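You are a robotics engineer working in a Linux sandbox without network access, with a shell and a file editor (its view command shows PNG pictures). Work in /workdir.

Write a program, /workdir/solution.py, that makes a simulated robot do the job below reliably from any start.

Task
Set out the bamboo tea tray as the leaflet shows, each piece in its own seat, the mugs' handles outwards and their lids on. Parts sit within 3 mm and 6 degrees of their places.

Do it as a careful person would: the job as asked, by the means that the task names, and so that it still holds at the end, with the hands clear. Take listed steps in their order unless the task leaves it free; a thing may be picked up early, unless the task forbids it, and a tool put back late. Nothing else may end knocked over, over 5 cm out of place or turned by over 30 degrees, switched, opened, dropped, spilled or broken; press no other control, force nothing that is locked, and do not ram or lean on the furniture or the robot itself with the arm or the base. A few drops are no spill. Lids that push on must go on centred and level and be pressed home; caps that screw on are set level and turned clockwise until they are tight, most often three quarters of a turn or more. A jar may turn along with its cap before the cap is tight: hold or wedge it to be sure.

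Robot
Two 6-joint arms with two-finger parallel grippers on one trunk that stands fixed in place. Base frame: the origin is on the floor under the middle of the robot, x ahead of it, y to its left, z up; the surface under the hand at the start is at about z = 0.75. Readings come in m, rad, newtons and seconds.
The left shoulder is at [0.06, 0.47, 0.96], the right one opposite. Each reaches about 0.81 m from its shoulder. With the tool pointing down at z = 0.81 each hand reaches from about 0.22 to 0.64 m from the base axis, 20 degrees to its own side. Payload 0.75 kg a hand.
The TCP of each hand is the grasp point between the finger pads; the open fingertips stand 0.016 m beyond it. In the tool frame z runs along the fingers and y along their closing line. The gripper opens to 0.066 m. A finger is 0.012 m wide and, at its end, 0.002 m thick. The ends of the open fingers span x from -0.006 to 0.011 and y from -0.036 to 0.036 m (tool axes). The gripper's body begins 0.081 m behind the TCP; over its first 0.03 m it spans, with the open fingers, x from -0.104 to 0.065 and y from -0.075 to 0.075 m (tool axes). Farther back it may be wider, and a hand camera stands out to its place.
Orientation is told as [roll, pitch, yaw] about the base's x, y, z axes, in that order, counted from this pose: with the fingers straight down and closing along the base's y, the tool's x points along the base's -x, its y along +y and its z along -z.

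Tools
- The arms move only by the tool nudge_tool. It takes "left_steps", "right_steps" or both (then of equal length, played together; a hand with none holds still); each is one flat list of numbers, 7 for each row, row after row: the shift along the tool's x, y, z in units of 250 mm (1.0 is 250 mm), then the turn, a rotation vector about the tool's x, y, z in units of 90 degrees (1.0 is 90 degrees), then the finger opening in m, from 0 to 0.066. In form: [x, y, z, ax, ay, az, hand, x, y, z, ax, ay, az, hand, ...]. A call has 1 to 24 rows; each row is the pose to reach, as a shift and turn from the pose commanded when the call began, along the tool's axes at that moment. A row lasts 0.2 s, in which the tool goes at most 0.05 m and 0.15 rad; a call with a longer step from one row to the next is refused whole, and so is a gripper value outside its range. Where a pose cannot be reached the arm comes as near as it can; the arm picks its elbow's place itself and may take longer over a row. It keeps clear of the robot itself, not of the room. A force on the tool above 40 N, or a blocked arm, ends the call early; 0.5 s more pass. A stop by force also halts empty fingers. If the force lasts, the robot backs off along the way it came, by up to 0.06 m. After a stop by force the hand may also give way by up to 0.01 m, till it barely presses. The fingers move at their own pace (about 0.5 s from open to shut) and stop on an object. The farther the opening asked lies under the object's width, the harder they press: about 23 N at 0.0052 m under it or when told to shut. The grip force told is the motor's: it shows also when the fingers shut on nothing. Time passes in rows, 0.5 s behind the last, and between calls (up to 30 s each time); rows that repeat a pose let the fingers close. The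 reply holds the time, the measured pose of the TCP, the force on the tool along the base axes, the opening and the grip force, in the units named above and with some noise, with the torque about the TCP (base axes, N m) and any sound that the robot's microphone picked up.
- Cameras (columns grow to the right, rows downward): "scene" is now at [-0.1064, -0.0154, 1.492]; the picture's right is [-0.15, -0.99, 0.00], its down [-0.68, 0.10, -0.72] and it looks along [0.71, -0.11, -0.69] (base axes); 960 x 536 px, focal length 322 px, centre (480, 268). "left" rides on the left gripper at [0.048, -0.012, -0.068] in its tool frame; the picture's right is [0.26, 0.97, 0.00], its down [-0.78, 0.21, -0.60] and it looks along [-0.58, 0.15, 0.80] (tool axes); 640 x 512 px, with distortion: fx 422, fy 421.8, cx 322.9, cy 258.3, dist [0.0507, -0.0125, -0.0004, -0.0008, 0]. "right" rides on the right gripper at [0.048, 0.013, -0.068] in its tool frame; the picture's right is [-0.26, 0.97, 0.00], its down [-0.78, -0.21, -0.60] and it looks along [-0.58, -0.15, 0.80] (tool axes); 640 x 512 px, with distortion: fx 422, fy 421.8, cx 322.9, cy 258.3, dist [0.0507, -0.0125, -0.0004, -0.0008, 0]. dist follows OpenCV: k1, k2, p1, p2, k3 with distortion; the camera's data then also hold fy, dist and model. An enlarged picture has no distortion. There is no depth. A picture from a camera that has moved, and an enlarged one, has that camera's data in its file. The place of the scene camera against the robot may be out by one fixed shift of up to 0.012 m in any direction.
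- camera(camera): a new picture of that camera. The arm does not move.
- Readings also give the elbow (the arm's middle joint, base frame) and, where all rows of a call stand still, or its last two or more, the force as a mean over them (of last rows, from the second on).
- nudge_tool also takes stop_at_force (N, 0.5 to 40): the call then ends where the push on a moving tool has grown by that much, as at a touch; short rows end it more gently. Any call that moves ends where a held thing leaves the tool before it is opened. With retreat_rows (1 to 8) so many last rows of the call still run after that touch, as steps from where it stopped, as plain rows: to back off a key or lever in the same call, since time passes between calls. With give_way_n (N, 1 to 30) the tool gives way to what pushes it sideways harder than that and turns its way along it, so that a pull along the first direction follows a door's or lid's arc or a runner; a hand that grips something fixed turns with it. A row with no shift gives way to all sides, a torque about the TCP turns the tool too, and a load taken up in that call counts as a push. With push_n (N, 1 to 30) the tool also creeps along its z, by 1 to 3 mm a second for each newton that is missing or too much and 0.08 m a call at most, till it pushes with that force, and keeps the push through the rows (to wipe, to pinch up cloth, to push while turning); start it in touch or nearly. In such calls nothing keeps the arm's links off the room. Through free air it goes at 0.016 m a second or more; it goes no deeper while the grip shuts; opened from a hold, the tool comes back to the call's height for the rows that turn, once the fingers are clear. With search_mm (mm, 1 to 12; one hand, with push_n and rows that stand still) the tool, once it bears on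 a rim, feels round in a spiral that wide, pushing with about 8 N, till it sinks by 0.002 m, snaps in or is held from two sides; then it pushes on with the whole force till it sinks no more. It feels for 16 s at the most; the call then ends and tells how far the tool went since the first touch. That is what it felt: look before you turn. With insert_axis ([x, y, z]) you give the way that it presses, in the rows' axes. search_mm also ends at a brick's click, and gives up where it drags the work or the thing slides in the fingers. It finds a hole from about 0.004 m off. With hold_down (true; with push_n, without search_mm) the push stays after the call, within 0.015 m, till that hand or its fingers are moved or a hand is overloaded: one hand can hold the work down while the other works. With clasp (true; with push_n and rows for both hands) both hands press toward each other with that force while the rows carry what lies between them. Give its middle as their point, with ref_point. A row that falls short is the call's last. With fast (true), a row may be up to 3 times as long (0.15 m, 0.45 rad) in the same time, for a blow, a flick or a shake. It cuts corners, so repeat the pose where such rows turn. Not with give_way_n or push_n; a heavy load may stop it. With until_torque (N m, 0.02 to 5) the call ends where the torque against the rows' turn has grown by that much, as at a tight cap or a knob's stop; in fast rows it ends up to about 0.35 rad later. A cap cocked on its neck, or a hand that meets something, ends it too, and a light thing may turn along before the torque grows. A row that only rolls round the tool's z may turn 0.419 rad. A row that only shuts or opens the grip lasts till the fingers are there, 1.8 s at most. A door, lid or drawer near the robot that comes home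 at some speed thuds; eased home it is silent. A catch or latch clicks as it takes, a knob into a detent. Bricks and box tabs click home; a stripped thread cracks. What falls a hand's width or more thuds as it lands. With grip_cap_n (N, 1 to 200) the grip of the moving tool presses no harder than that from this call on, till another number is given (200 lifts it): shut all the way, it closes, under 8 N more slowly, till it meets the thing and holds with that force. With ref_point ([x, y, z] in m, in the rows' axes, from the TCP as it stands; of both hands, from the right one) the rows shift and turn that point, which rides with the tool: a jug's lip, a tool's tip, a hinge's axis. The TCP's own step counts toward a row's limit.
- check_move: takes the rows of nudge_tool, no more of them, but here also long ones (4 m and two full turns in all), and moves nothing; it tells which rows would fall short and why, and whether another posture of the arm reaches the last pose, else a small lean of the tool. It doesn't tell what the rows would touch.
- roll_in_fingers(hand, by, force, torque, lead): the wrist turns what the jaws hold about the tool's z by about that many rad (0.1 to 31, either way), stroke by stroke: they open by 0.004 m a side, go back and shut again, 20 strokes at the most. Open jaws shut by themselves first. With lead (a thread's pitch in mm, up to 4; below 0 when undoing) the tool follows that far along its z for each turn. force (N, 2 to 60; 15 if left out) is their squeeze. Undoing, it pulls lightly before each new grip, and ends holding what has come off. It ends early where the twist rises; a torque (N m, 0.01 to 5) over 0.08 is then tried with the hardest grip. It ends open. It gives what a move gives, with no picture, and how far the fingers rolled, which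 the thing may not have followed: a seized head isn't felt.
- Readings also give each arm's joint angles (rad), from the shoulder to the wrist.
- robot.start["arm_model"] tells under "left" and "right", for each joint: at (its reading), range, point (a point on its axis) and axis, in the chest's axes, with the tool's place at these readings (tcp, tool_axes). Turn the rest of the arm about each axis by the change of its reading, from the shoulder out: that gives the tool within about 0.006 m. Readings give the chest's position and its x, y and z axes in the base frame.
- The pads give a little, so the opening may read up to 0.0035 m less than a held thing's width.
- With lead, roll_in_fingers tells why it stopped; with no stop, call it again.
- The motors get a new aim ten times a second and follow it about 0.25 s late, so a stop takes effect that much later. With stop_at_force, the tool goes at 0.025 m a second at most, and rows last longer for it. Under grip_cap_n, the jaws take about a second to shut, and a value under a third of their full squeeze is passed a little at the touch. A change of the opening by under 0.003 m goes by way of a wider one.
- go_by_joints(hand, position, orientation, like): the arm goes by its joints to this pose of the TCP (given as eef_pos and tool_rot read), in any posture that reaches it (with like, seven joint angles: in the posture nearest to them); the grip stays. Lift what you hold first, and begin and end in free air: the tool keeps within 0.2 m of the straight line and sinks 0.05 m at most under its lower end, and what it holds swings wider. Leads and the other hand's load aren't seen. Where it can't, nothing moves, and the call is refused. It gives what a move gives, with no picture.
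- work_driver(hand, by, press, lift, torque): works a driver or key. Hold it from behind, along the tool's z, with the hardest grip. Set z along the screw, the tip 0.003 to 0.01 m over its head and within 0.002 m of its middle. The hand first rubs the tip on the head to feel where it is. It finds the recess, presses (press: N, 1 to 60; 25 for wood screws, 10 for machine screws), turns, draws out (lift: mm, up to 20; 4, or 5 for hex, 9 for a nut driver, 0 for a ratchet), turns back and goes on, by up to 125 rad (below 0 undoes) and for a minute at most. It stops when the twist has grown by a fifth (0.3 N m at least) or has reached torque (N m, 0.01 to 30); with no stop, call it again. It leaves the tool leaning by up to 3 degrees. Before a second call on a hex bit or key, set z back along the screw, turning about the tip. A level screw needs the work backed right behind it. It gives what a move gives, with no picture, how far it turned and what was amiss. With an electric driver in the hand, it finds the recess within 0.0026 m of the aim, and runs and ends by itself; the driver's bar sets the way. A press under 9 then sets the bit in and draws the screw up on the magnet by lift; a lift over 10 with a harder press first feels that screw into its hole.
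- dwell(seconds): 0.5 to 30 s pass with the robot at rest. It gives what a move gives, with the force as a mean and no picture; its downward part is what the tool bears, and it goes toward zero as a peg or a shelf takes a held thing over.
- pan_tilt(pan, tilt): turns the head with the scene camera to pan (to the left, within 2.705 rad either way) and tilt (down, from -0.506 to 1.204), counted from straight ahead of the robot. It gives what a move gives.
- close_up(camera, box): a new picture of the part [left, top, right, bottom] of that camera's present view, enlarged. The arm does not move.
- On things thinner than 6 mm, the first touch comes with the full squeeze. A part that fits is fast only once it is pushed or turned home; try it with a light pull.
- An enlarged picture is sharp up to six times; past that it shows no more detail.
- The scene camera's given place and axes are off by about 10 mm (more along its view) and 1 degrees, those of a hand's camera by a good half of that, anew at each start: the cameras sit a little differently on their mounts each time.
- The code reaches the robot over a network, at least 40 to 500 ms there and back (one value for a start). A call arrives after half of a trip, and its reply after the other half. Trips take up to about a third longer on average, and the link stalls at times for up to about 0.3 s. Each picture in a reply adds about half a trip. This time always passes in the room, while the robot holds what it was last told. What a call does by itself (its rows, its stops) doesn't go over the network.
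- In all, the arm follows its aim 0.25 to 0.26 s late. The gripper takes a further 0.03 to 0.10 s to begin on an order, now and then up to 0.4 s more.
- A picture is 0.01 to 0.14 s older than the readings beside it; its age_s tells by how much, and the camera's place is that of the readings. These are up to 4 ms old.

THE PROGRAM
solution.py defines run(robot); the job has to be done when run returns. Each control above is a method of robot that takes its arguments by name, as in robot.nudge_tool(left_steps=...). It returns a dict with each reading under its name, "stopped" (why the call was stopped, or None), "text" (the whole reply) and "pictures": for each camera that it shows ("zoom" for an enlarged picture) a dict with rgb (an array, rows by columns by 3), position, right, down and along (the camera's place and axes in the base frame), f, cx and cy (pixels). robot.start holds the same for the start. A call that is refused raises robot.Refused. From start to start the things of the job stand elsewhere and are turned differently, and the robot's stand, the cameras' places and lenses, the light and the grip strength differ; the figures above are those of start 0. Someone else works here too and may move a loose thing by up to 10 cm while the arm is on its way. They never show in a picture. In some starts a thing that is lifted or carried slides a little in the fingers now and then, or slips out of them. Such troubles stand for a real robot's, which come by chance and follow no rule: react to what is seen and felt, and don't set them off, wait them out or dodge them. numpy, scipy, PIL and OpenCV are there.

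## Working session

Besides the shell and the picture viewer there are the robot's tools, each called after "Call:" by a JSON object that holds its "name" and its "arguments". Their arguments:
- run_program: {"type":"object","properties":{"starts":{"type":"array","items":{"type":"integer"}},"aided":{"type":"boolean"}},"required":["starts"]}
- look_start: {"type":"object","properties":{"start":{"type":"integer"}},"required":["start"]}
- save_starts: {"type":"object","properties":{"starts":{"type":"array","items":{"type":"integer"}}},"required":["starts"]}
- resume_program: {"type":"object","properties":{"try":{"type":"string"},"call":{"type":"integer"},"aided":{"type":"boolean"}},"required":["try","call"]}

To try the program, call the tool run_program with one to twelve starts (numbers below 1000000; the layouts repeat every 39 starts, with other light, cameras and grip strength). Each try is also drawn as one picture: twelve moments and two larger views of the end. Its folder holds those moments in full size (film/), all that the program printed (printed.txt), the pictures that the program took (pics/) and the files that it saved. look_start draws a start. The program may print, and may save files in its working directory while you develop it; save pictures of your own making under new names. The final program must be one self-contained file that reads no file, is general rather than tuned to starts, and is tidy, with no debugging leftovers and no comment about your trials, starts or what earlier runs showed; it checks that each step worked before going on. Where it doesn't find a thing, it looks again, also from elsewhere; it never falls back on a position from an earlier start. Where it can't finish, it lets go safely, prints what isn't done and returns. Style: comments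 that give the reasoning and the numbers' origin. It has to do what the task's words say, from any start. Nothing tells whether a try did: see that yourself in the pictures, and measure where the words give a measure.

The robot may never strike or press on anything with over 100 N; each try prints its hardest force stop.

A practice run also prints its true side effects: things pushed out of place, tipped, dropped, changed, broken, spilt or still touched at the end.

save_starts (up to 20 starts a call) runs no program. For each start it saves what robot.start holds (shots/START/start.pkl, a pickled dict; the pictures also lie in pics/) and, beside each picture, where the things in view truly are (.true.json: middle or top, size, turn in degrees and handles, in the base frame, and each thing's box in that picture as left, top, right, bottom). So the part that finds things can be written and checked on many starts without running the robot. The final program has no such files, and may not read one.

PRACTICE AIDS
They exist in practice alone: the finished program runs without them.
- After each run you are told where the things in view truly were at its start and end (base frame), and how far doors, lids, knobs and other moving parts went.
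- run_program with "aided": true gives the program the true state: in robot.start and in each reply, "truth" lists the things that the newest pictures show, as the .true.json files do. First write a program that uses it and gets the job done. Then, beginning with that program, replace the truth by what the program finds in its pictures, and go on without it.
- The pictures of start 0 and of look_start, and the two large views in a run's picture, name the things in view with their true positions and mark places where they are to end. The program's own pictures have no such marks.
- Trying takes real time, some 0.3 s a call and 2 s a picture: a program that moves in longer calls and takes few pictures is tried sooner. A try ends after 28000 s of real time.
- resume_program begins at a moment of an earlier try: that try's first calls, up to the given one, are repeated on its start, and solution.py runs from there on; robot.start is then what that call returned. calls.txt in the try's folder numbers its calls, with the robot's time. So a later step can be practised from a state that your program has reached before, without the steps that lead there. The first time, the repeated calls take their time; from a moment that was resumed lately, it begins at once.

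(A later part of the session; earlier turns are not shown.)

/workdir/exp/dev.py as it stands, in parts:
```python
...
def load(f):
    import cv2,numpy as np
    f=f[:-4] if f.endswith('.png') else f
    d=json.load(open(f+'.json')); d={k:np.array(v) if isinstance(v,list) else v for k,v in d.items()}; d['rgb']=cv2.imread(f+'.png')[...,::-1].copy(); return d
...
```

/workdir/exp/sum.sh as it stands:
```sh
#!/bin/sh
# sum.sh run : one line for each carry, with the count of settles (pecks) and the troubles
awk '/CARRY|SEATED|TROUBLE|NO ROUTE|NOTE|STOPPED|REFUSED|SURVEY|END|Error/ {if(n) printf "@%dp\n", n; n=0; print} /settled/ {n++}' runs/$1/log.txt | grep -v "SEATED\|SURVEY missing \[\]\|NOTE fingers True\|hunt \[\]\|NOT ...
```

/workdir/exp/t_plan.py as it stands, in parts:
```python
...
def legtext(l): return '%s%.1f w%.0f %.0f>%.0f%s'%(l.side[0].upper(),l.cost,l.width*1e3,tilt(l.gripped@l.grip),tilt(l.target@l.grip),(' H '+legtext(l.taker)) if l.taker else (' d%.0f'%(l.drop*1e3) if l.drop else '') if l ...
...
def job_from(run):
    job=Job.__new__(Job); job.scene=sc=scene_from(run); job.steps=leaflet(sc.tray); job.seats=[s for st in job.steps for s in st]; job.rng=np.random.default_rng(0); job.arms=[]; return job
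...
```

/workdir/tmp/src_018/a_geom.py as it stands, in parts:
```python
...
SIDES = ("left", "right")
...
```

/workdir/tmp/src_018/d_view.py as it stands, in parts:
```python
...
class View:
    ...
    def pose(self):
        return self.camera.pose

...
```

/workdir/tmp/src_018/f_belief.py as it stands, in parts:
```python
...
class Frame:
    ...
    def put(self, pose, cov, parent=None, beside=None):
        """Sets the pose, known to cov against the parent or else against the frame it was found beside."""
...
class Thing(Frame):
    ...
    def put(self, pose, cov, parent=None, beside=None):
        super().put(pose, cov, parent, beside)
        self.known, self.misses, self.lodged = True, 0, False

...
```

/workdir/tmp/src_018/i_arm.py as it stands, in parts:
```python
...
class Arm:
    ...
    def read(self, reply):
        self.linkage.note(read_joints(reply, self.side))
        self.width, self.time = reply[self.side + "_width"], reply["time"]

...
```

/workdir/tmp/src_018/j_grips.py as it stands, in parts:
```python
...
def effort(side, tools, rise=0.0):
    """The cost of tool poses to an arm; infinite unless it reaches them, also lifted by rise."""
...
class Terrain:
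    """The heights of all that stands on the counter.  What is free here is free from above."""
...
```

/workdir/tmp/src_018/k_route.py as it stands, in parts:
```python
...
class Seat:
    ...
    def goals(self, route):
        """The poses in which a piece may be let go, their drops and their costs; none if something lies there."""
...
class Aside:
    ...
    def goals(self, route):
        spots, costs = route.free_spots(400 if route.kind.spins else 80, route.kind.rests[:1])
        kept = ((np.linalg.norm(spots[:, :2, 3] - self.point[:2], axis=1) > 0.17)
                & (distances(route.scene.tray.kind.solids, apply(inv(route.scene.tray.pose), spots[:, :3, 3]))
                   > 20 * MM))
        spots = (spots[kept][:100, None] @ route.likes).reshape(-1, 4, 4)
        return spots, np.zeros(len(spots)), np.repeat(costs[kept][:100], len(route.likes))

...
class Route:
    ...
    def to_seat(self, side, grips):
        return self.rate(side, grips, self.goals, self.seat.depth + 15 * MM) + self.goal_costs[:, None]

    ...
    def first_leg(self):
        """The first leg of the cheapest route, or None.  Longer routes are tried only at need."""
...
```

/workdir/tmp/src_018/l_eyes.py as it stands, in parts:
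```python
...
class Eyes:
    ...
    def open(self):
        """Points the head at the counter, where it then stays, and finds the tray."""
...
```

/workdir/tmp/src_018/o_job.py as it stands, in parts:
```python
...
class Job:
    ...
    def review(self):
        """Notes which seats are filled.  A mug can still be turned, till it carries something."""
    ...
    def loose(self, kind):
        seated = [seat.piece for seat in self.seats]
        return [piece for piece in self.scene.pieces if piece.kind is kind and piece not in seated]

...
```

View /workdir/runs/018_start24/film.png

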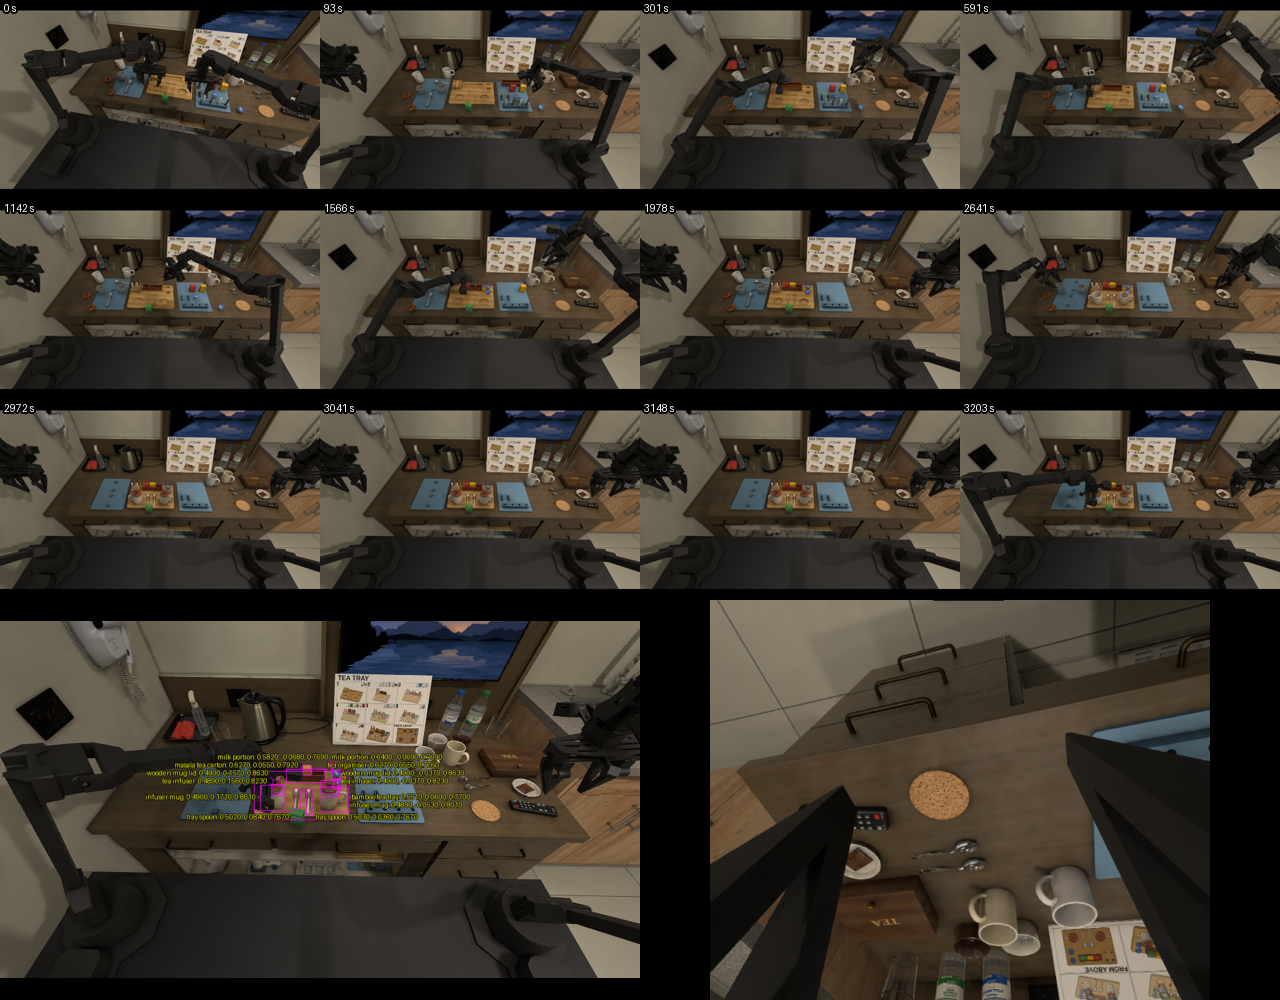

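```bash
cd /workdir && cat tmp/q.py; cat exp/t_plan.py; cat exp/ov.py | head -50; grep -n "found green\|grecar" runs/018_start24/log.txt | head -20 | cut -c1-200
```

```text
import sys; sys.argv=sys.argv[:1]
__name__='x'
exec(open('/workdir/exp/t_plan.py').read())
os.environ['CAL']='1'
def looks(run):
    out={}
    with open('/workdir/runs/%s/looks.pkl'%run,'rb') as f:
        while True:
            try: d=pickle.load(f)
            except Exception: return out
            out[int(d['tag'].split('_')[0])]=d
run='017_start7'; L=looks(run)
for n in (912,934):
    job=job_from(run); sc=job.scene
    for t,(nm,k,p) in zip(sc.boards+sc.pieces,L[n]['things']):
        if k: t.put(p,np.eye(6)*1e-8); t.merit=1
    job.review(); seat=[s for s in job.seats if s.kind.name=='spoon' and not s.piece][0]; p=job.loose(seat.kind)[0]
    print(n,p.middle*1e3,p.pose[:3,0]*100,p.pose[:3,2]*100)
    for without in ([],[q for q in sc.pieces if q.name in('mug','infuser')]):
        r=Route(sc,p,seat,job.rng,without); l=r.first_leg(); print(len(without),l and legtext(l))
        tools,op,picks=r.picks(2)
        e=effort('left',tools,0.04); print('  reach',np.isfinite(e).sum(),'free',np.isfinite(picks['left']).sum())
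        T=tools[np.isfinite(e)]; f=r.terrain.headroom(T,finger_points(0.016)); b=r.terrain.headroom(T,BODY_POINTS['left'])
        o=np.argsort(-np.minimum(f[:,0]+0.0007,f[:,1]+0.002))[:6]
        for i in o: print('   lean %.0f'%tilt(T[i]),'pad',apply(inv(p.pose)@T[i],PAD)*1e3,'fingers',f[i,:3]*1e4,'body',b[i,2]*1e3,'effort %.1f'%e[np.isfinite(e)][i])
h=Terrain(sc).levels[:,0].reshape(Terrain.SHAPE)[330:450,540:720][::-1,::-1]; im=cv2.applyColorMap(np.uint8(np.clip((h-0.75)*4000,0,255)),cv2.COLORMAP_TURBO)
cv2.imwrite('/workdir/tmp/a.png',cv2.resize(im,None,fx=4,fy=4,interpolation=0))
# t_plan.py run... : plays the whole job on the surveyed scene, by teleporting, and prints the routes
exec(open('/workdir/exp/dev.py').read(),globals()); src(*sorted(f[:-3] for f in os.listdir('/workdir/src') if f.endswith('.py')))
cv2.setNumThreads(1); np.set_printoptions(precision=0,suppress=True,linewidth=200)
def tilt(T): return np.degrees(np.arccos(np.clip(-T[2,2],-1,1)))
def legtext(l): return '%s%.1f w%.0f %.0f>%.0f%s'%(l.side[0].upper(),l.cost,l.width*1e3,tilt(l.gripped@l.grip),tilt(l.target@l.grip),(' H '+legtext(l.taker)) if l.taker else (' d%.0f'%(l.drop*1e3) if l.drop else '') if l.seated else ' relay')
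def scene_from(run):
    f='/workdir/runs/%s/calibrated.pkl'%run
    d=pickle.load(open(f if os.path.exists(f) and os.environ.get('CAL') else '/workdir/runs/%s/survey.pkl'%run,'rb'))
    f='/workdir/shots/%s/pics/000_scene.true.json'%run.split('start')[1]; sh=np.zeros(3)
    if os.path.exists(f) and not os.environ.get('CAL'):
        T=json.load(open(f)); T=T if isinstance(T,list) else T['things']; sh=(np.array([t for t in T if 'bamboo' in t['name']][0]['centre'])-d['things'][0][2][:3,3])*[1,1,0]
    sc=Scene(); sc.home=d['home']+sh; sc.clutter,sc.suspected,sc.open_ground=(np.roll(np.kron(x,np.ones((3,3),x.dtype)),np.round(sh[:2]/0.002).astype(int),(0,1)) for x in (d['clutter'],d.get('suspected',d['clutter']),d['ground']))
    for t,(n,k,p) in zip(sc.boards+sc.pieces,d['things']):
        if k: t.put(shifted(p,sh),np.eye(6)*1e-8); t.merit=1
        if k and n=='mug' and p[2,2]<0 and '14' in run[-2:]: t.put(pose_of(Rotation.from_matrix(np.array([[0.59,-0.36,-0.72],[0.37,0.92,-0.16],[0.72,-0.17,0.68]]).T).as_matrix(),[0.666,0.128,0.7705]),np.eye(6)*1e-8)
    if sc.home[0]>=0.47 and not os.environ.get('CAL'): sc.tray.local[0,3]-=min(0.04,sc.home[0]-0.44)
    return sc
def job_from(run):
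    job=Job.__new__(Job); job.scene=sc=scene_from(run); job.steps=leaflet(sc.tray); job.seats=[s for st in job.steps for s in st]; job.rng=np.random.default_rng(0); job.arms=[]; return job
if __name__=='__main__':
  ims=[]
  for run in sys.argv[1:]:
    job=job_from(run); sc=job.scene; sc.tray.local[0,3]-=float(os.environ.get('PULL',0))*MM; out=[]; t0=time.time(); dead=set(); worst=[]; print('==',run,sc.home[:2]*1e3)
    for k in range(60):
        job.review()
        seats=next(filter(None,[[s for s in st if not s.piece and s.carrier() and s not in dead] for st in job.steps]),None)
        if not seats: break
        f=job.next_route(seats) or job.next_route(seats)
        if not f:
            t1=time.time(); f=job.clearing_route(seats)
            if f:
                print('  CLEAR',f[0].piece.name,'for',seats[0].kind.name,legtext(f[1]),'%.0fs'%(time.time()-t1))
                for s in job.seats:
                    if s.piece is f[0].piece: s.piece=None
        if not f:
            out.append('NONE '+str([s.kind.name for s in seats])); dead|=set(seats)
            for s in seats:
                for p in sc.pieces:
                    if p.kind is s.kind and p not in [x.piece for x in job.seats]:
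                        if not p.known: print('  unknown',p.name); continue
                        r=Route(sc,p,s,job.rng); g=r.grips; st=p.pose@r.likes
                        print('  ',p.name,p.middle*1e3,'tilt %.0f'%np.degrees(np.arccos(p.pose[2,2])),'seat',s.pose()[:3,3]*1e3,*['%s pick %d/%d seat %d/%d'%(side[0],np.isfinite(r.rate(side,g,st,0.04)).sum(),np.isfinite(effort(side,st[:,None]@g.poses,0.04)).sum(),np.isfinite(r.to_seat(side,g)).sum(),np.isfinite(effort(side,r.goals[:,None]@g.poses,s.depth+0.015)).sum()) for side in SIDES])
            h=Terrain(sc).levels[:,0].reshape(Terrain.SHAPE)[125:475,100:800][::-1,::-1]; im=cv2.applyColorMap(np.uint8(np.clip((h-0.75)*1700,0,255)),cv2.COLORMAP_TURBO); cv2.putText(im,run,(3,14),0,0.5,(255,255,255))
            if len(dead)==len(seats): ims.append(im)
            continue
        r,l=f; worst.append((round(l.cost,1),r.piece.name)); out.append(r.piece.name[:3]+':'+legtext(l)); l=l.taker or l
        r.piece.put(l.target,np.eye(6)*1e-8,r.seat.carrier() if l.seated else None)
    print('  legs',len(worst),'worst',[(float(a),b) for a,b in sorted(worst)[::-1][:5]],'%.0fs'%(time.time()-t0))
    if os.environ.get('V'): print(' | '.join(out),'%.0fs'%(time.time()-t0))
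  if ims: sheet('/workdir/tmp/%s.png'%os.environ.get('OUT','a'),ims,1500)
# ov.py run k crop tag tag ... : overlays of the estimate on the program's pictures -> tmp/a.png   (tag = call number)
exec(open('/workdir/exp/dev.py').read(),globals()); src('a_geom','c_mesh','c_things','d_view','e_kin','f_belief','g_search','h_scene','i_arm')
def looks(run):
    out={}
    with open('/workdir/runs/%s/looks.pkl'%run,'rb') as f:
        while True:
            try: d=pickle.load(f)
            except Exception: return out
            out[int(d['tag'].split('_')[0])]=d
def picfile(run,n):
    calls=[int(l.split()[0]) for l in open('/workdir/runs/%s/calls.txt'%run) if l.split()[-1] in ('camera','close_up')]
    g=sorted([f for f in glob.glob('/workdir/runs/%s/pics/*.png'%run) if '/000_' not in f],key=lambda f:int(os.path.basename(f).split('_')[0]))
    assert len(g)==len(calls),(len(g),len(calls)); return g[calls.index(n)]
class Cam:
    def __init__(s,p): s.pose=p
def scene_of(run,d):
    v=View(load(picfile(run,int(d['tag'].split('_')[0]))),Cam(d['cam']))
    B=[]
    for n,k,p in d['things']:
        if k: b=Body(KINDS[n].mesh,p); B.append((n,b))
    F=[Body(finger_mesh(round(max(w,0),4)),p) for s,p,w,pl in d['arms']]
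    V=[Body(HANDS[s],p,True) for s,p,w,pl in d['arms']]+[Body(finger_root_mesh(round(w,3)),p,True) for s,p,w,pl in d['arms']]
    return v,B,F,V
if __name__=='__main__':
    run,k,crop=sys.argv[1],float(sys.argv[2]),sys.argv[3]; L=looks(run); ims=[]
    for t in sys.argv[4:]:
        raw=t.endswith('r'); d=L[int(t.rstrip('r'))]; v,B,F,V=scene_of(run,d); bs=[b for n,b in B]
        im=draw(v,[] if raw else bs+F,bs+F+V,k,spacing=4)
        if crop!='0':
            w,h=map(int,crop.split('x')); c=v.size/2
            if 'zoom' not in d['tag']: c=v.pixels(apply([p for s,p,_,_ in d['arms'] if s in d['tag']][0],PAD))
            a=np.clip(c-[w/2,h/2],0,v.size-[w,h]); a=(a*k).astype(int); im=im[a[1]:a[1]+int(h*k),a[0]:a[0]+int(w*k)].copy()
        cv2.putText(im,d['tag'],(4,14),0,0.5,(0,255,255)); ims.append(im)
    sheet('/workdir/tmp/a.png',ims,1930)
11:   5.8 c8   found green carton 0.87 [438.1  71.9 780.3] tilt 0 
46:  71.0 c24   see 24_right tra:0.90 mug:0.84 rigmat:0.44! grecar:0.98
48:  74.9 c26   see 26_right tra:0.92 lefmat:0.79 grecar:0.94 mug:0.86 mug:0.74 inf:0.70 inf:0.61
50:  80.4 c28   see 28_right tra:0.93 lefmat:0.80 div:0.95 rigmat:0.85 spo:0.84 inf:0.72 grecar:0.95 inf:0.73 lid:0.62
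54:  92.3 c33   see 33_right rigmat:0.84 tra:0.87 cofsti:0.84 sugsti:0.92 yelcar:0.97 cofsti:0.84 redcar:0.94 org:0.93 sugsti:0.88 div:0.92 div:0.79 mil:0.93 grecar:0.95
59: 102.7 c40   see 38_zoom tra:0.95 lefmat:0.74 rigmat:0.88 org:0.88 spo:0.85 mug:0.87 cofsti:0.96 sugsti:0.91 sugsti:0.85 grecar:0.85 inf:0.81 redcar:0.89 div:0.79 div:0.92 yelcar:0.88 mil:0.88 inf:
60: 102.7 c40   see 39_zoom lefmat:0.77 tra:0.96 spo:0.84 mug:0.85 mug:0.90 grecar:0.83 inf:0.73 inf:0.79 lid:0.91 lid:0.88
61: 102.7 c40   see 40_zoom rigmat:0.91 tra:0.95 org:0.87 spo:0.63 cofsti:0.91 cofsti:0.92 sugsti:0.85 sugsti:0.84 redcar:0.90 yelcar:0.92 div:0.89 div:0.78 mil:0.91 mil:0.90 grecar:0.96
62: 102.7 c40   see 38_zoom tra:0.95 lefmat:0.75 rigmat:0.89 org:0.88 spo:0.85 mug:0.86 cofsti:0.94 sugsti:0.87 sugsti:0.87 grecar:0.85 inf:0.81 redcar:0.89 div:0.88 div:0.79 yelcar:0.88 mil:0.88 inf:
63: 102.7 c40   see 39_zoom lefmat:0.77 tra:0.96 spo:0.84 mug:0.85 mug:0.90 grecar:0.83 inf:0.73 inf:0.79 lid:0.91 lid:0.87
64: 102.7 c40   see 40_zoom rigmat:0.91 tra:0.95 org:0.88 spo:0.67 cofsti:0.91 cofsti:0.91 sugsti:0.85 sugsti:0.84 redcar:0.90 yelcar:0.92 div:0.89 div:0.76 mil:0.91 mil:0.90 grecar:0.97
71: 133.7 c46   see 46_left tra:0.89 grecar:0.81
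72: 133.7 c47   see 47_zoom tra:0.94 lefmat:0.87 rigmat:0.83 grecar:0.96 div:0.87 org:0.94
75: 138.4 c49   see 49_left tra:0.86 grecar:0.77
76: 138.4 c50   see 50_zoom tra:0.95 lefmat:0.94 rigmat:0.83 grecar:0.81 div:0.90 mug:0.90 org:0.92
85: 162.7 c59   see 59_left tra:0.92 grecar:0.53
86: 162.7 c60   see 60_zoom tra:0.96 lefmat:0.93 grecar:0.81 rigmat:0.83 div:0.94 org:0.92
91: 180.4 c68   see 66_zoom tra:0.94 lefmat:0.75 rigmat:0.88 org:0.89 spo:0.85 mug:0.88 cofsti:0.98 sugsti:0.90 sugsti:0.89 grecar:0.81 inf:0.78 redcar:0.87 div:0.86 div:0.76 yelcar:0.89 mil:0.91 inf:
92: 180.4 c68   see 67_zoom lefmat:0.77 tra:0.97 spo:0.84 mug:0.84 mug:0.89 grecar:0.89 inf:0.73 inf:0.82 lid:0.88 lid:0.86
93: 180.4 c68   see 68_zoom rigmat:0.91 tra:0.97 org:0.89 cofsti:0.92 cofsti:0.91 sugsti:0.86 sugsti:0.84 redcar:0.90 yelcar:0.91 div:0.89 div:0.76 mil:0.94 mil:0.89 grecar:0.86
```

```bash
cd /workdir && cat src/h_scene.py
```

```text
# --------------------------------------------------------------------------
# The scene: all things, kept up to date from the pictures.
# --------------------------------------------------------------------------

PIECES = (["red carton", "yellow carton", "green carton", "mug", "mug", "organiser"]
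          + ["infuser"] * 2 + ["lid"] * 2 + ["spoon"] * 2 + ["milk"] * 2
          + ["sugar stick"] * 2 + ["coffee stick"] * 2 + ["divider"] * 2)  # the plainest to see first
# The counter's working area, in m about where the tray first lies.
COUNTER_LOW, COUNTER_HIGH = np.array([-0.24, -0.66]), np.array([0.27, 0.64])
BASE_PLATE = (0.2, 0.84)  # the front and the top of the plate that carries the arms
CONFIRMED = 0.5  # support of a true fit is 0.6 to 1; that of a chance fit stays under 0.45
SURE = 0.75  # the merit of nine in ten true finds is higher; that of a look-alike stays lower


def fingers_alone(views):
    """A view that shows black what is dark in all of several views, and the rest like the counter."""
    light = np.max([view.soft.sum(axis=2) for view in views], axis=0)
    bright = cv2.threshold(np.uint8(np.clip(35 * np.log(light + 1), 0, 255)), 0, 1, cv2.THRESH_OTSU)[1]
    labels = cv2.connectedComponents(bright)[1]
    ground = np.uint8(labels == np.bincount(labels[bright > 0]).argmax())
    # Along the outline the grey levels are kept, which place it to a part of a pixel.
    darkest, lightest = cv2.erode(light, np.ones((7, 7))), widened(light, 3)
    rim = widened(ground, 2) > cv2.erode(ground, np.ones((5, 5)))
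    share = np.where(rim, (light - darkest) / (lightest - darkest + 1), ground)
    view = copy.copy(views[-1])
    view.soft = np.float32(BLACK + share[..., None] * np.subtract(COUNTER, BLACK))
    return view


def print_contrasts(view, piece, bodies):
    """How ragged a picture is across a piece's print, and where that would be were it upended."""
    lines = np.array([piece.kind.inked, piece.kind.inked * [1, 1, -1] + 2 * piece.mesh.middle])
    points = apply(piece.pose, lines)
    pixels, depths = view.pixels(points), view.local(points)[..., 2]
    flat = pixels.reshape(-1, 2)
    shown = Sight(view, bodies, flat).cast(flat)[0].reshape(depths.shape) > depths - 1 * MM
    facing = unit(lines[0].mean(axis=1) * [1, 1, 0]) @ unit(apply(inv(piece.pose), view.pose[:3, 3]))
    sharp = np.linalg.norm(np.diff(pixels, axis=2), axis=-1).min(axis=(0, 2)) > 1.5
    usable = (shown & view.inside(pixels)).all(axis=(0, 2)) & (facing > 0.5) & sharp
    if usable.sum() < 3:
        return 0.0, 0.0
    steps = [np.abs(np.diff(log_colour(view.sample(half[usable])).mean(axis=2))) for half in pixels]
    return tuple(np.median(half, axis=1).mean() for half in steps)  # a shadow's edge is a single step


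class Scene:
    def __init__(self):
        self.belief = Belief()
        self.camera = Frame(self.belief)
        self.boards = [Thing(self.belief, KINDS[name]) for name in ("tray", "left mat", "right mat")]
        self.tray, self.right_mat = self.boards[0], self.boards[2]
        self.pieces = [Thing(self.belief, KINDS[name]) for name in PIECES]
        self.arms = []
        self.home = None  # where the tray was first seen
        self.clutter = self.suspected = self.open_ground = None  # by the terrain's cells; see chart

    def things(self):
        return [thing for thing in self.boards + self.pieces if thing.known]

    def bodies(self, but=None):
        return ([thing for thing in self.things() if thing is not but]
                + [body for arm in self.arms for body in arm.veils()])

    def on_counter(self, points):
        if self.home is None:
            return np.all(np.abs(points[..., :2] - [0.55, 0]) < [0.45, 0.8], axis=-1)
        local = points[..., :2] - self.home[:2]
        return np.all((local > COUNTER_LOW) & (local < COUNTER_HIGH), axis=-1)

    def brink(self, points):
        """A cost for setting things down within 0.1 m of the counter's front edge, where they may fall off."""
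        return np.clip(1 - (points[..., 0] - self.home[0] - COUNTER_LOW[0]) / 0.1, 0, 1)

    def ground(self, points):
        """The height of the counter or board under each point; pockets count as filled."""
        height = np.full(len(points), TABLE_Z)
        for board in self.boards:
            if board.known:
                local = apply(inv(board.pose), points)
                for _, middle, half in board.kind.solids:
                    over = np.all(np.abs(local - middle)[:, :2] < half[:2], axis=1)
                    height[over] = np.maximum(height[over], TABLE_Z + middle[2] + half[2])
        return height

    def gap(self, kind, pose):
        """How far a thing could sink before it met the counter or a board."""
        points = apply(pose, kind.skin)
        return (points[:, 2] - (TABLE_Z if kind.is_board else self.ground(points))).min()

    def has_room(self, kind, pose):
        """Whether a thing could be there: on the counter, and not inside another of its class."""
        points = apply(pose, kind.skin)
        if kind.is_board:
            side = {"tray": 0, "left mat": 1, "right mat": -1}[kind.name]
            return side == 0 or side * (pose[1, 3] - self.home[1]) > 0.2
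        gaps = [distances(other.kind.solids, apply(inv(other.pose), points))
                for other in self.pieces if other.known]
        return self.on_counter(pose[:3, 3]) and all(gap.min() > -6 * MM and np.mean(gap < 2 * MM) < 0.25
                                                    for gap in gaps)

    def take(self, view, thing, fit):
        # Model and lens errors are about 0.15 mm.  The distance follows from the size in the
        # picture, which blur and model may put out by twice that.
        sight = apply(inv(fit.pose), view.pose[:3, 3]) - thing.mesh.middle
        floor = thing.slack(0.15 * MM / thing.mesh.radius, 0.15 * MM)
        floor[3:, 3:] += np.outer(sight, sight) * (0.3 * MM / thing.mesh.radius) ** 2
        self.belief.absorb(view.camera, thing, fit, floor)
        thing.misses = 0

    def follow(self, view, thing):
        """Checks a thing against a picture and refines the estimate; None if it is out of sight."""
        others = self.bodies(but=thing)
        doubt = self.belief.doubt(view.camera, thing)
        fit = Fit(view, thing.mesh, thing.pose, doubt + thing.nudge(0.4), others)
        if fit.count < Fit.FEWEST:
            return None
        push = thing.nudge(1.5 if thing.lodged and thing.name != "mug" else 4.0)
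        if fit.presence < 0.7:  # it may have been pushed, or have slid in the fingers
            second = Fit(view, thing.mesh, thing.pose, doubt + push, others)
            if second.presence > fit.presence + 0.12 and second.score() > 1.2 * fit.score():
                fit = second
        thing.fit = fit
        if fit.presence < CONFIRMED:
            thing.misses += fit.count > 0.3 * fit.total and fit.presence < 0.4
            return False
        blur = doubt + thing.nudge(0.2)
        surprise = fit.offset @ fit.info @ np.linalg.solve(np.eye(6) + blur @ fit.info, fit.offset)
        if surprise > 20:
            thing.loosen(0.6 * push)
        self.take(view, thing, fit)
        if thing.name == "mug":
            self.read_handle(view, thing, others)
        elif thing.kind.inked is not None and not thing.oriented and not thing.lodged:
            self.read_print(view, thing, others)
        return True

    @staticmethod
    def read_print(view, piece, others):
        """Tells top from foot.  The print's contrast is 0.07 or more, a plain face's under 0.035."""
        contrasts = print_contrasts(view, piece, [piece] + others)
        piece.oriented = max(contrasts) > 2.5 * min(contrasts) + 0.03
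        if piece.oriented and contrasts[1] > contrasts[0]:
            piece.put(piece.pose @ piece.kind.upended, piece.nudge(1.0), piece.parent, view.camera)

    def read_handle(self, view, mug, others):
        """Tells which way a mug's handle points; its round body fits a picture at any turn."""
        if view.focal * 10 * MM < 8 * view.local(mug.middle)[2]:  # the handle is under 8 pixels thick
            return
        others = others + [Body(CUP, mug.pose)]
        prior = spreads(np.array([0.3, 0.3, 6]) * DEG, 0.4 * MM, 45 * MM * Z)
        own = Fit(view, HANDLE, mug.pose, prior, others)
        if mug.oriented and (own.count < 0.25 * own.total or own.presence > 0.55):
            best = own
        else:
            best = max([own] + [Fit(view, HANDLE, mug.pose @ twin, prior, others) for twin in mug.kind.twins],
                       key=Fit.score)
        if best.presence > 0.62 and best.count > max(0.25 * best.total, 35):
            turned_by = turn_vector((inv(mug.pose) @ best.pose)[:3, :3])[2]
            if abs(turned_by) > 3 * DEG:
                mug.local = mug.local @ pose_of(turn(turned_by * Z))
                mug.loosen(spreads(2 * DEG * Z, 0) + mug.nudge(0.5))
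            mug.oriented = True

    def refind(self, view, piece):
        """Tries other poses of a loose piece on a close picture; tells whether it is there at all."""
        kind, piece.known = piece.kind, False
        search, fits = Search(view, self), []
        own = search.tried(kind, piece.pose, spreads(2 * DEG, 1 * MM, piece.mesh.middle))
        unsure = own.presence < 0.6 or piece.toppled or max(piece.merit, own.merit) < SURE
        for stage in range(3 * unsure):
            if max((fit.merit for fit in fits), default=0) < kind.usual - 0.05:
                fits += self.candidates([search], kind, 1, stage, piece.middle)
        best = max(fits, key=Fit.evidence, default=own)
        axis = np.outer([0, 2 * kind.mesh.middle[2]], Z)  # a mug's turn about it is left to read_handle
        spun = kind.twins and np.abs(apply(best.pose, axis) - apply(own.pose, axis)).max() < 6 * MM
        if best.merit > 0.6 and best.presence > own.presence + 0.05 and not (spun and piece.oriented):
            own, merit = best, piece.merit
            self.enter(view, piece, best)
            piece.merit = merit
        piece.merit, piece.known = max(piece.merit, own.merit), own.presence > CONFIRMED
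        return piece.known

    def weigh_ends(self, view, piece):
        """By how much a picture favours a piece's pose over the same end for end, along its own z."""
        prior, others = piece.slack(7 * DEG, 3 * MM), self.bodies(but=piece)
        own, upended = (Fit(view, piece.mesh, pose, prior, others)
                        for pose in (piece.pose, piece.pose @ piece.kind.upended))
        return (own.score() - upended.score()) * piece.pose[:3, 2], upended.pose

    def refind_held(self, view, piece):
        """Tries a held piece swivelled and slid in the fingers; tells whether it was found."""
        tool, others = piece.parent.pose, self.bodies(but=piece)
        fits = [Fit(view, piece.mesh, shifted(turned_about(piece.pose, apply(tool, PAD), angle * tool[:3, 1]),
                                              -slide * Z), piece.nudge(4.0), others)
                for angle in np.arange(-60, 61, 12) * DEG for slide in (0, 8 * MM)]
        best = max(fits, key=lambda fit: fit.score() - (turn_angle(fit.pose, piece.pose) > 70 * DEG))
        found = best.support > 0.6 and best.presence > 0.72  # of so many tries, one may pass 0.6 by chance
        if found:
            piece.put(best.pose, piece.nudge(3.0), piece.parent)
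            self.follow(view, piece)
        return found

    def follow_fingers(self, views, arm):
        """The empty fingers, alike in several of a hand's pictures, tell how its camera sits."""
        view, fingers = fingers_alone(views), arm.fingers()
        doubt = self.belief.doubt(view.camera, arm.linkage) + spreads(0.003, 2 * MM)
        # From a wrong distance only one finger would be matched, so several are tried.
        fit = max((Fit(view, fingers.mesh, shifted(fingers.pose, depth * MM * view.pose[:3, 2]), doubt, [])
                   for depth in (-10, 0, 10)), key=lambda fit: fit.support)
        if fit.support > 0.45:
            self.belief.absorb(view.camera, arm.linkage, fit, spreads(0.004, 0.3 * MM))
        return fit.support > 0.45

    def observe(self, view):
        """Follows all that a picture shows, from the largest down, which steadies the camera."""
        def size(thing):
            pixels = view.pixels(apply(thing.pose, thing.kind.skin))
            depth = view.local(thing.middle)[2]
            share = view.inside(pixels).mean()
            return share * thing.mesh.radius / max(depth, 0.05) if depth > 0 else 0.0

        sizes = {thing: size(thing) for thing in self.things()}
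        return {thing: self.follow(view, thing) for thing in sorted(sizes, key=lambda t: -sizes[t])
                if sizes[thing] * view.focal > 7}

    def enter(self, view, thing, fit):
        """Takes a newly found thing into the estimate."""
        if thing.kind.is_board:  # it lies flat on the counter, which tells the camera's height and tilt
            yaw = np.arctan2(fit.pose[1, 0], fit.pose[0, 0])
            pose = pose_of(turn(yaw * Z), np.append(fit.pose[:2, 3], TABLE_Z))
            thing.put(pose, spreads([5e-4, 5e-4, 0.3], [0.3, 0.3, 0.1 * MM]))
        else:
            thing.put(fit.pose, thing.slack(10 * DEG, 4 * MM), beside=view.camera)
            thing.oriented, thing.toppled = self.is_held_fast(thing), fit.pose[2, 2] < 0.8
        thing.merit, fit.pull = fit.merit, np.zeros(6)
        self.take(view, thing, fit)

    def holders(self, kind):
        """The places on the right mat that keep sticks and dividers upright."""
        places = RACK_HOLES if "stick" in kind.name else DIVIDER_SLOTS if kind.name == "divider" else []
        return [self.right_mat.pose @ pose_of(pos=np.array([x, y, MAT_TOP]) * MM)
                for x, y in places if self.right_mat.known]

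    def is_held_fast(self, piece):
        return piece.parent is not None or any(np.linalg.norm(place[:3, 3] - piece.pose[:3, 3]) < 5 * MM
                                               for place in self.holders(piece.kind))

    def chart(self, view):
        """Charts from a wide picture how high other things may stand, and where the counter is bare.

        Nothing can stand higher on a spot than the picture shows something foreign above it.
        Where a known thing hides the spot itself, such a height is only suspected.
        """
        known = widened(silhouette(view, self.bodies()), 3) > 0
        around = (widened(silhouette(view, [self.tray]), 45) > 0) & ~known
        light, hue = brightness_and_hue(log_colour(cv2.GaussianBlur(view.soft, (0, 0), 0.7)))
        light, hue = light - np.median(light[around]), hue - np.median(hue[around], axis=0)
        rough = np.hypot(*(cv2.Sobel(light, cv2.CV_32F, k, 1 - k) / 8 for k in (0, 1)))
        foreign = ((np.abs(light + 0.1) > 0.5) | (np.linalg.norm(hue, axis=2) > 0.13)
                   | (rough > 0.045)) & ~known
        foreign = cv2.morphologyEx(foreign.astype(np.uint8), cv2.MORPH_CLOSE, np.ones((7, 7)))
        # Bare counter runs on to the tray; a patch of its colour inside an outline does not.
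        labels = cv2.connectedComponents(1 - foreign, connectivity=4)[1]
        foreign = labels != np.bincount(labels[around & (foreign == 0)]).argmax()
        shown = np.where(known, 0, np.where(foreign, 1, -1)).astype(np.float32)
        step = 3
        grid = np.moveaxis(np.indices(np.array(Terrain.SHAPE) // step), 0, -1) * step + 1
        grid = Terrain.CORNER + Terrain.CELL * grid
        rises = np.arange(0, 0.3, 6 * MM)
        columns = np.array([cv2.remap(shown, view.pixels(np.dstack(
            [grid, np.full(grid.shape[:2], TABLE_Z + rise)])).astype(np.float32), None, cv2.INTER_NEAREST)
            for rise in rises])
        standing = np.array([np.cumsum(gaps, axis=0) < 2 for gaps in (columns <= 0, columns < 0)])
        heights = TABLE_Z + np.max(rises[:, None, None] * (standing & (columns > 0)), axis=1)
        heights[:, grid[..., 0] < self.home[0] + COUNTER_LOW[0] + 0.03] = TABLE_Z
        heights[:, grid[..., 0] < BASE_PLATE[0]] = BASE_PLATE[1]
        bare = cv2.erode(((columns[0] <= 0) & self.on_counter(grid)).astype(np.uint8), np.ones((5, 5)))
        self.clutter, self.suspected, self.open_ground = (
            np.kron(cells, np.ones((step, step), cells.dtype)) for cells in (*np.float32(heights), bare > 0))
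        for thing, cells in itertools.product(self.things(), (self.clutter, self.suspected)):
            # Where a known thing stands, nothing else does.
            corners = (apply(thing.pose, thing.mesh.points)[:, :2] - Terrain.CORNER) / Terrain.CELL
            outline = cv2.convexHull(np.round(corners[:, ::-1]).astype(np.int32))
            cv2.fillConvexPoly(cells, outline, TABLE_Z)
            cv2.polylines(cells, [outline], True, TABLE_Z, 13)

    def search(self, views, wanted, weakest=0.52):
        """Looks for things that are not known, taking plain cases first so that they hide less."""
        searches = [Search(view, self) for view in views]
        doubtful = {thing.kind: [] for thing in wanted}

        def accept(kind, fit, least):
            missing = [thing for thing in wanted if thing.kind is kind and not thing.known]
            # A piece that was lost from a hand is near by; what resembles it far off is something else.
            likely = [thing for thing in missing if fit.merit >= SURE or not thing.handled
                      or np.linalg.norm((thing.pose - fit.pose)[:2, 3]) < 0.3]
            if likely and fit.merit > max(least, weakest) and self.has_room(kind, fit.pose):
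                self.enter(fit.view, likely[0], fit)
                for search in searches:
                    search.cover(likely[:1])
            return all(thing.known for thing in missing)

        for stage in (0, 0, 1, 2):
            for kind in doubtful:
                count = sum(thing.kind is kind and not thing.known for thing in wanted)
                for fit in self.candidates(searches, kind, count, stage):
                    doubtful[kind].append(fit)
                    if accept(kind, fit, kind.usual - 0.1):
                        break
            for kind, fits in doubtful.items() if stage else ():
                for fit in sorted(fits, key=Fit.evidence, reverse=True):
                    accept(kind, fit, kind.usual - 0.2 if stage == 1 else 0)

    def candidates(self, searches, kind, count, stage, near=None):
        """Fits of a kind of thing, from the most promising spots on; only those near a point, if given."""
        def wanted(place):
            return near is None or np.linalg.norm(place - near) < 45 * MM + kind.mesh.radius

        if not count:
            return
        for pose in self.holders(kind) if stage == 0 else ():
            if near is None or np.linalg.norm((pose[:3, 3] - near)[:2]) < 20 * MM:
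                yield max((search.tried(kind, pose, spreads(2 * DEG, 1 * MM)) for search in searches),
                          key=lambda fit: fit.merit)
        spots = [(promise, pixel, search) for search in searches
                 for promise, pixel in search.spots(kind, count + 3)]
        tried = []
        for _, pixel, search in sorted(spots, key=lambda spot: -spot[0]):
            place = search.view.on_level(pixel, TABLE_Z + kind.mesh.middle[2])
            if (len(tried) < count + 3 and search.free[int(pixel[1]), int(pixel[0])] and wanted(place)
                    and all(np.linalg.norm(place - other) > kind.girth / 3 for other in tried)):
                tried.append(place)
                yield from filter(None, [search.best(kind, pixel, stage)])
```

```bash
cd /workdir && cat > exp/state.py <<'E'
# state.py : helper; job_at(run, call) gives a Job with the estimate at a look, and the last chart
import sys; _argv=sys.argv; __name__='x'
exec(open('/workdir/exp/t_plan.py').read())
os.environ['CAL']='1'
def looks(run):
    out={}
    with open('/workdir/runs/%s/looks.pkl'%run,'rb') as f:
        while True:
            try: d=pickle.load(f)
            except Exception: return out
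            out[int(d['tag'].split('_')[0])]=d
def job_at(run,n,last=False):
    L=looks(run); n=max(k for k in L if k<=n)
    job=job_from(run); sc=job.scene
    if last:
        d=pickle.load(open('/workdir/runs/%s/last_survey.pkl'%run,'rb'))
        sc.clutter,sc.suspected,sc.open_ground=(np.kron(x,np.ones((3,3),x.dtype)) for x in (d['clutter'],d['suspected'],d['ground']))
    for t,(nm,k,p) in zip(sc.boards+sc.pieces,L[n]['things']):
        if k: t.put(p,np.eye(6)*1e-8); t.merit=1
        else: t.known=False
    job.review(); return job
def terrain_pic(sc,centre,half=0.15,k=4,gain=2500,name='a'):
    c=((np.array(centre[:2])-Terrain.CORNER)/0.002).astype(int); r=int(half/0.002)
    h=Terrain(sc).levels[:,0].reshape(Terrain.SHAPE)[max(c[0]-r,0):c[0]+r,max(c[1]-r,0):c[1]+r][::-1,::-1]
    cv2.imwrite('/workdir/tmp/%s.png'%name,cv2.resize(cv2.applyColorMap(np.uint8(np.clip((h-0.75)*gain,0,255)),cv2.COLORMAP_TURBO),None,fx=k,fy=k,interpolation=0))
E
cat > tmp/q.py <<'E'
exec(open('/workdir/exp/state.py').read())
job=job_at('018_start24',800); sc=job.scene
seat=[s for s in job.seats if s.kind.name=='green carton'][0]; p=job.loose(seat.kind)[0]
print(p.middle*1e3,p.pose[:3,:3]*100, sc.tray.pose[:3,3]*1e3, sc.home*1e3)
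r=Route(sc,p,seat,job.rng); l=r.first_leg(); print(l and legtext(l), r.goal_costs)
for side in SIDES:
  for st in range(3):
    tools,op,picks=r.picks(st)
    e=effort(side,tools,0.04); print(side,st,'  reach',np.isfinite(e).sum(),'free',np.isfinite(picks[side]).sum(), picks[side].min())
  print('seat',np.isfinite(r.to_seat(side,r.grips)).sum(), np.isfinite(effort(side,r.goals[:,None]@r.grips.poses,0.067)).sum())
terrain_pic(sc,p.middle+[0.1,0,0],0.2)
E
python3 tmp/q.py
```

```text
[416.  67. 782.] [[-96. -28.  -1.]
 [ 28. -96.   0.]
 [ -0.  -0. 100.]] [555.  55. 750.] [594.  50. 750.]
None [0. 0. 0. 0. 1. 1. 1. 1.]
left 0   reach 270 free 222 0.02001068410305459
left 1   reach 1898 free 1576 0.02001068410305459
left 2   reach 2910 free 2404 0.02001068410305459
seat 0 0
right 0   reach 70 free 70 0.33297452719665843
right 1   reach 484 free 461 0.33297452719665843
right 2   reach 771 free 745 0.33297452719665843
seat 0 0
```

```bash
cd /workdir && for s in 27 30; do echo "=== $s"; sh exp/sum.sh 018_start$s; grep -n "found tray" runs/018_start$s/log.txt; done; python3 - <<'E'
exec(open('/workdir/exp/state.py').read())
for run in ('018_start27','018_start30'):
    L=looks(run); last=None
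    for n in sorted(L):
        nm,k,p=L[n]['things'][0]
        if last is None or np.linalg.norm(p[:3,3]-last)>0.003: print(run,n,L[n]['tag'],k,p[:3,3]*1e3, L[n]['home']); last=p[:3,3].copy()
E
```

```text
=== 27

c9 SURVEY missing ['spoon']
c41 SURVEY missing ['spoon'] (..1)
c67 tray [54 -10 -0]
c67 tray [54 -10 -0]
c67 tray [54 -10 -0]
c67 organiser [590 -312 778] R6 w4 31>30 @5p
ValueError: zero-size array to reduction operation minimum which has no identity
c147 END
1:   5.4 c5   found tray 0.96 [492.2  -0.3 770. ] tilt 0 
88: 140.7 c66   found tray 0.98 [544.7  -6.  770. ] tilt 0 
=== 30

c62 tray [0 -0 -0]
c85 tray [63 -3 -0]
c85 tray [63 -3 -0]
c85 organiser [590 -206 778] R5 w42 20>20 relay [355 88 750]
c107 organiser [354 88 769] L2 w4 20>20 @2p
ValueError: zero-size array to reduction operation minimum which has no identity
c157 END
1:   4.7 c5   found tray 0.96 [479.  103.5 770. ] tilt 0 
92: 130.7 c61   found tray 0.97 [488.8 110.8 770. ] tilt 0 
124: 172.7 c84   found tray 0.98 [552.2 107.2 770. ] tilt 0 
018_start27 6 6_zoom True [493.  -0. 750.] [ 0. -0.  1.]
018_start27 13 13_left True [492.   4. 750.] [ 0. -0.  1.]
018_start27 64 64_zoom True [545.  -6. 750.] [0. 0. 1.]
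018_start30 6 6_zoom True [479. 104. 750.] [0. 0. 1.]
018_start30 11 11_left True [482. 109. 750.] [0. 0. 1.]
018_start30 13 13_left True [488. 111. 750.] [0. 0. 1.]
018_start30 17 17_left True [489. 114. 750.] [0. 0. 1.]
018_start30 23 23_right True [486. 110. 750.] [0. 0. 1.]
018_start30 54 54_left True [447. 110. 750.] [0. 0. 1.]
018_start30 59 59_zoom True [489. 111. 750.] [0. 0. 1.]
018_start30 82 82_zoom True [552. 107. 750.] [0. 0. 1.]
```

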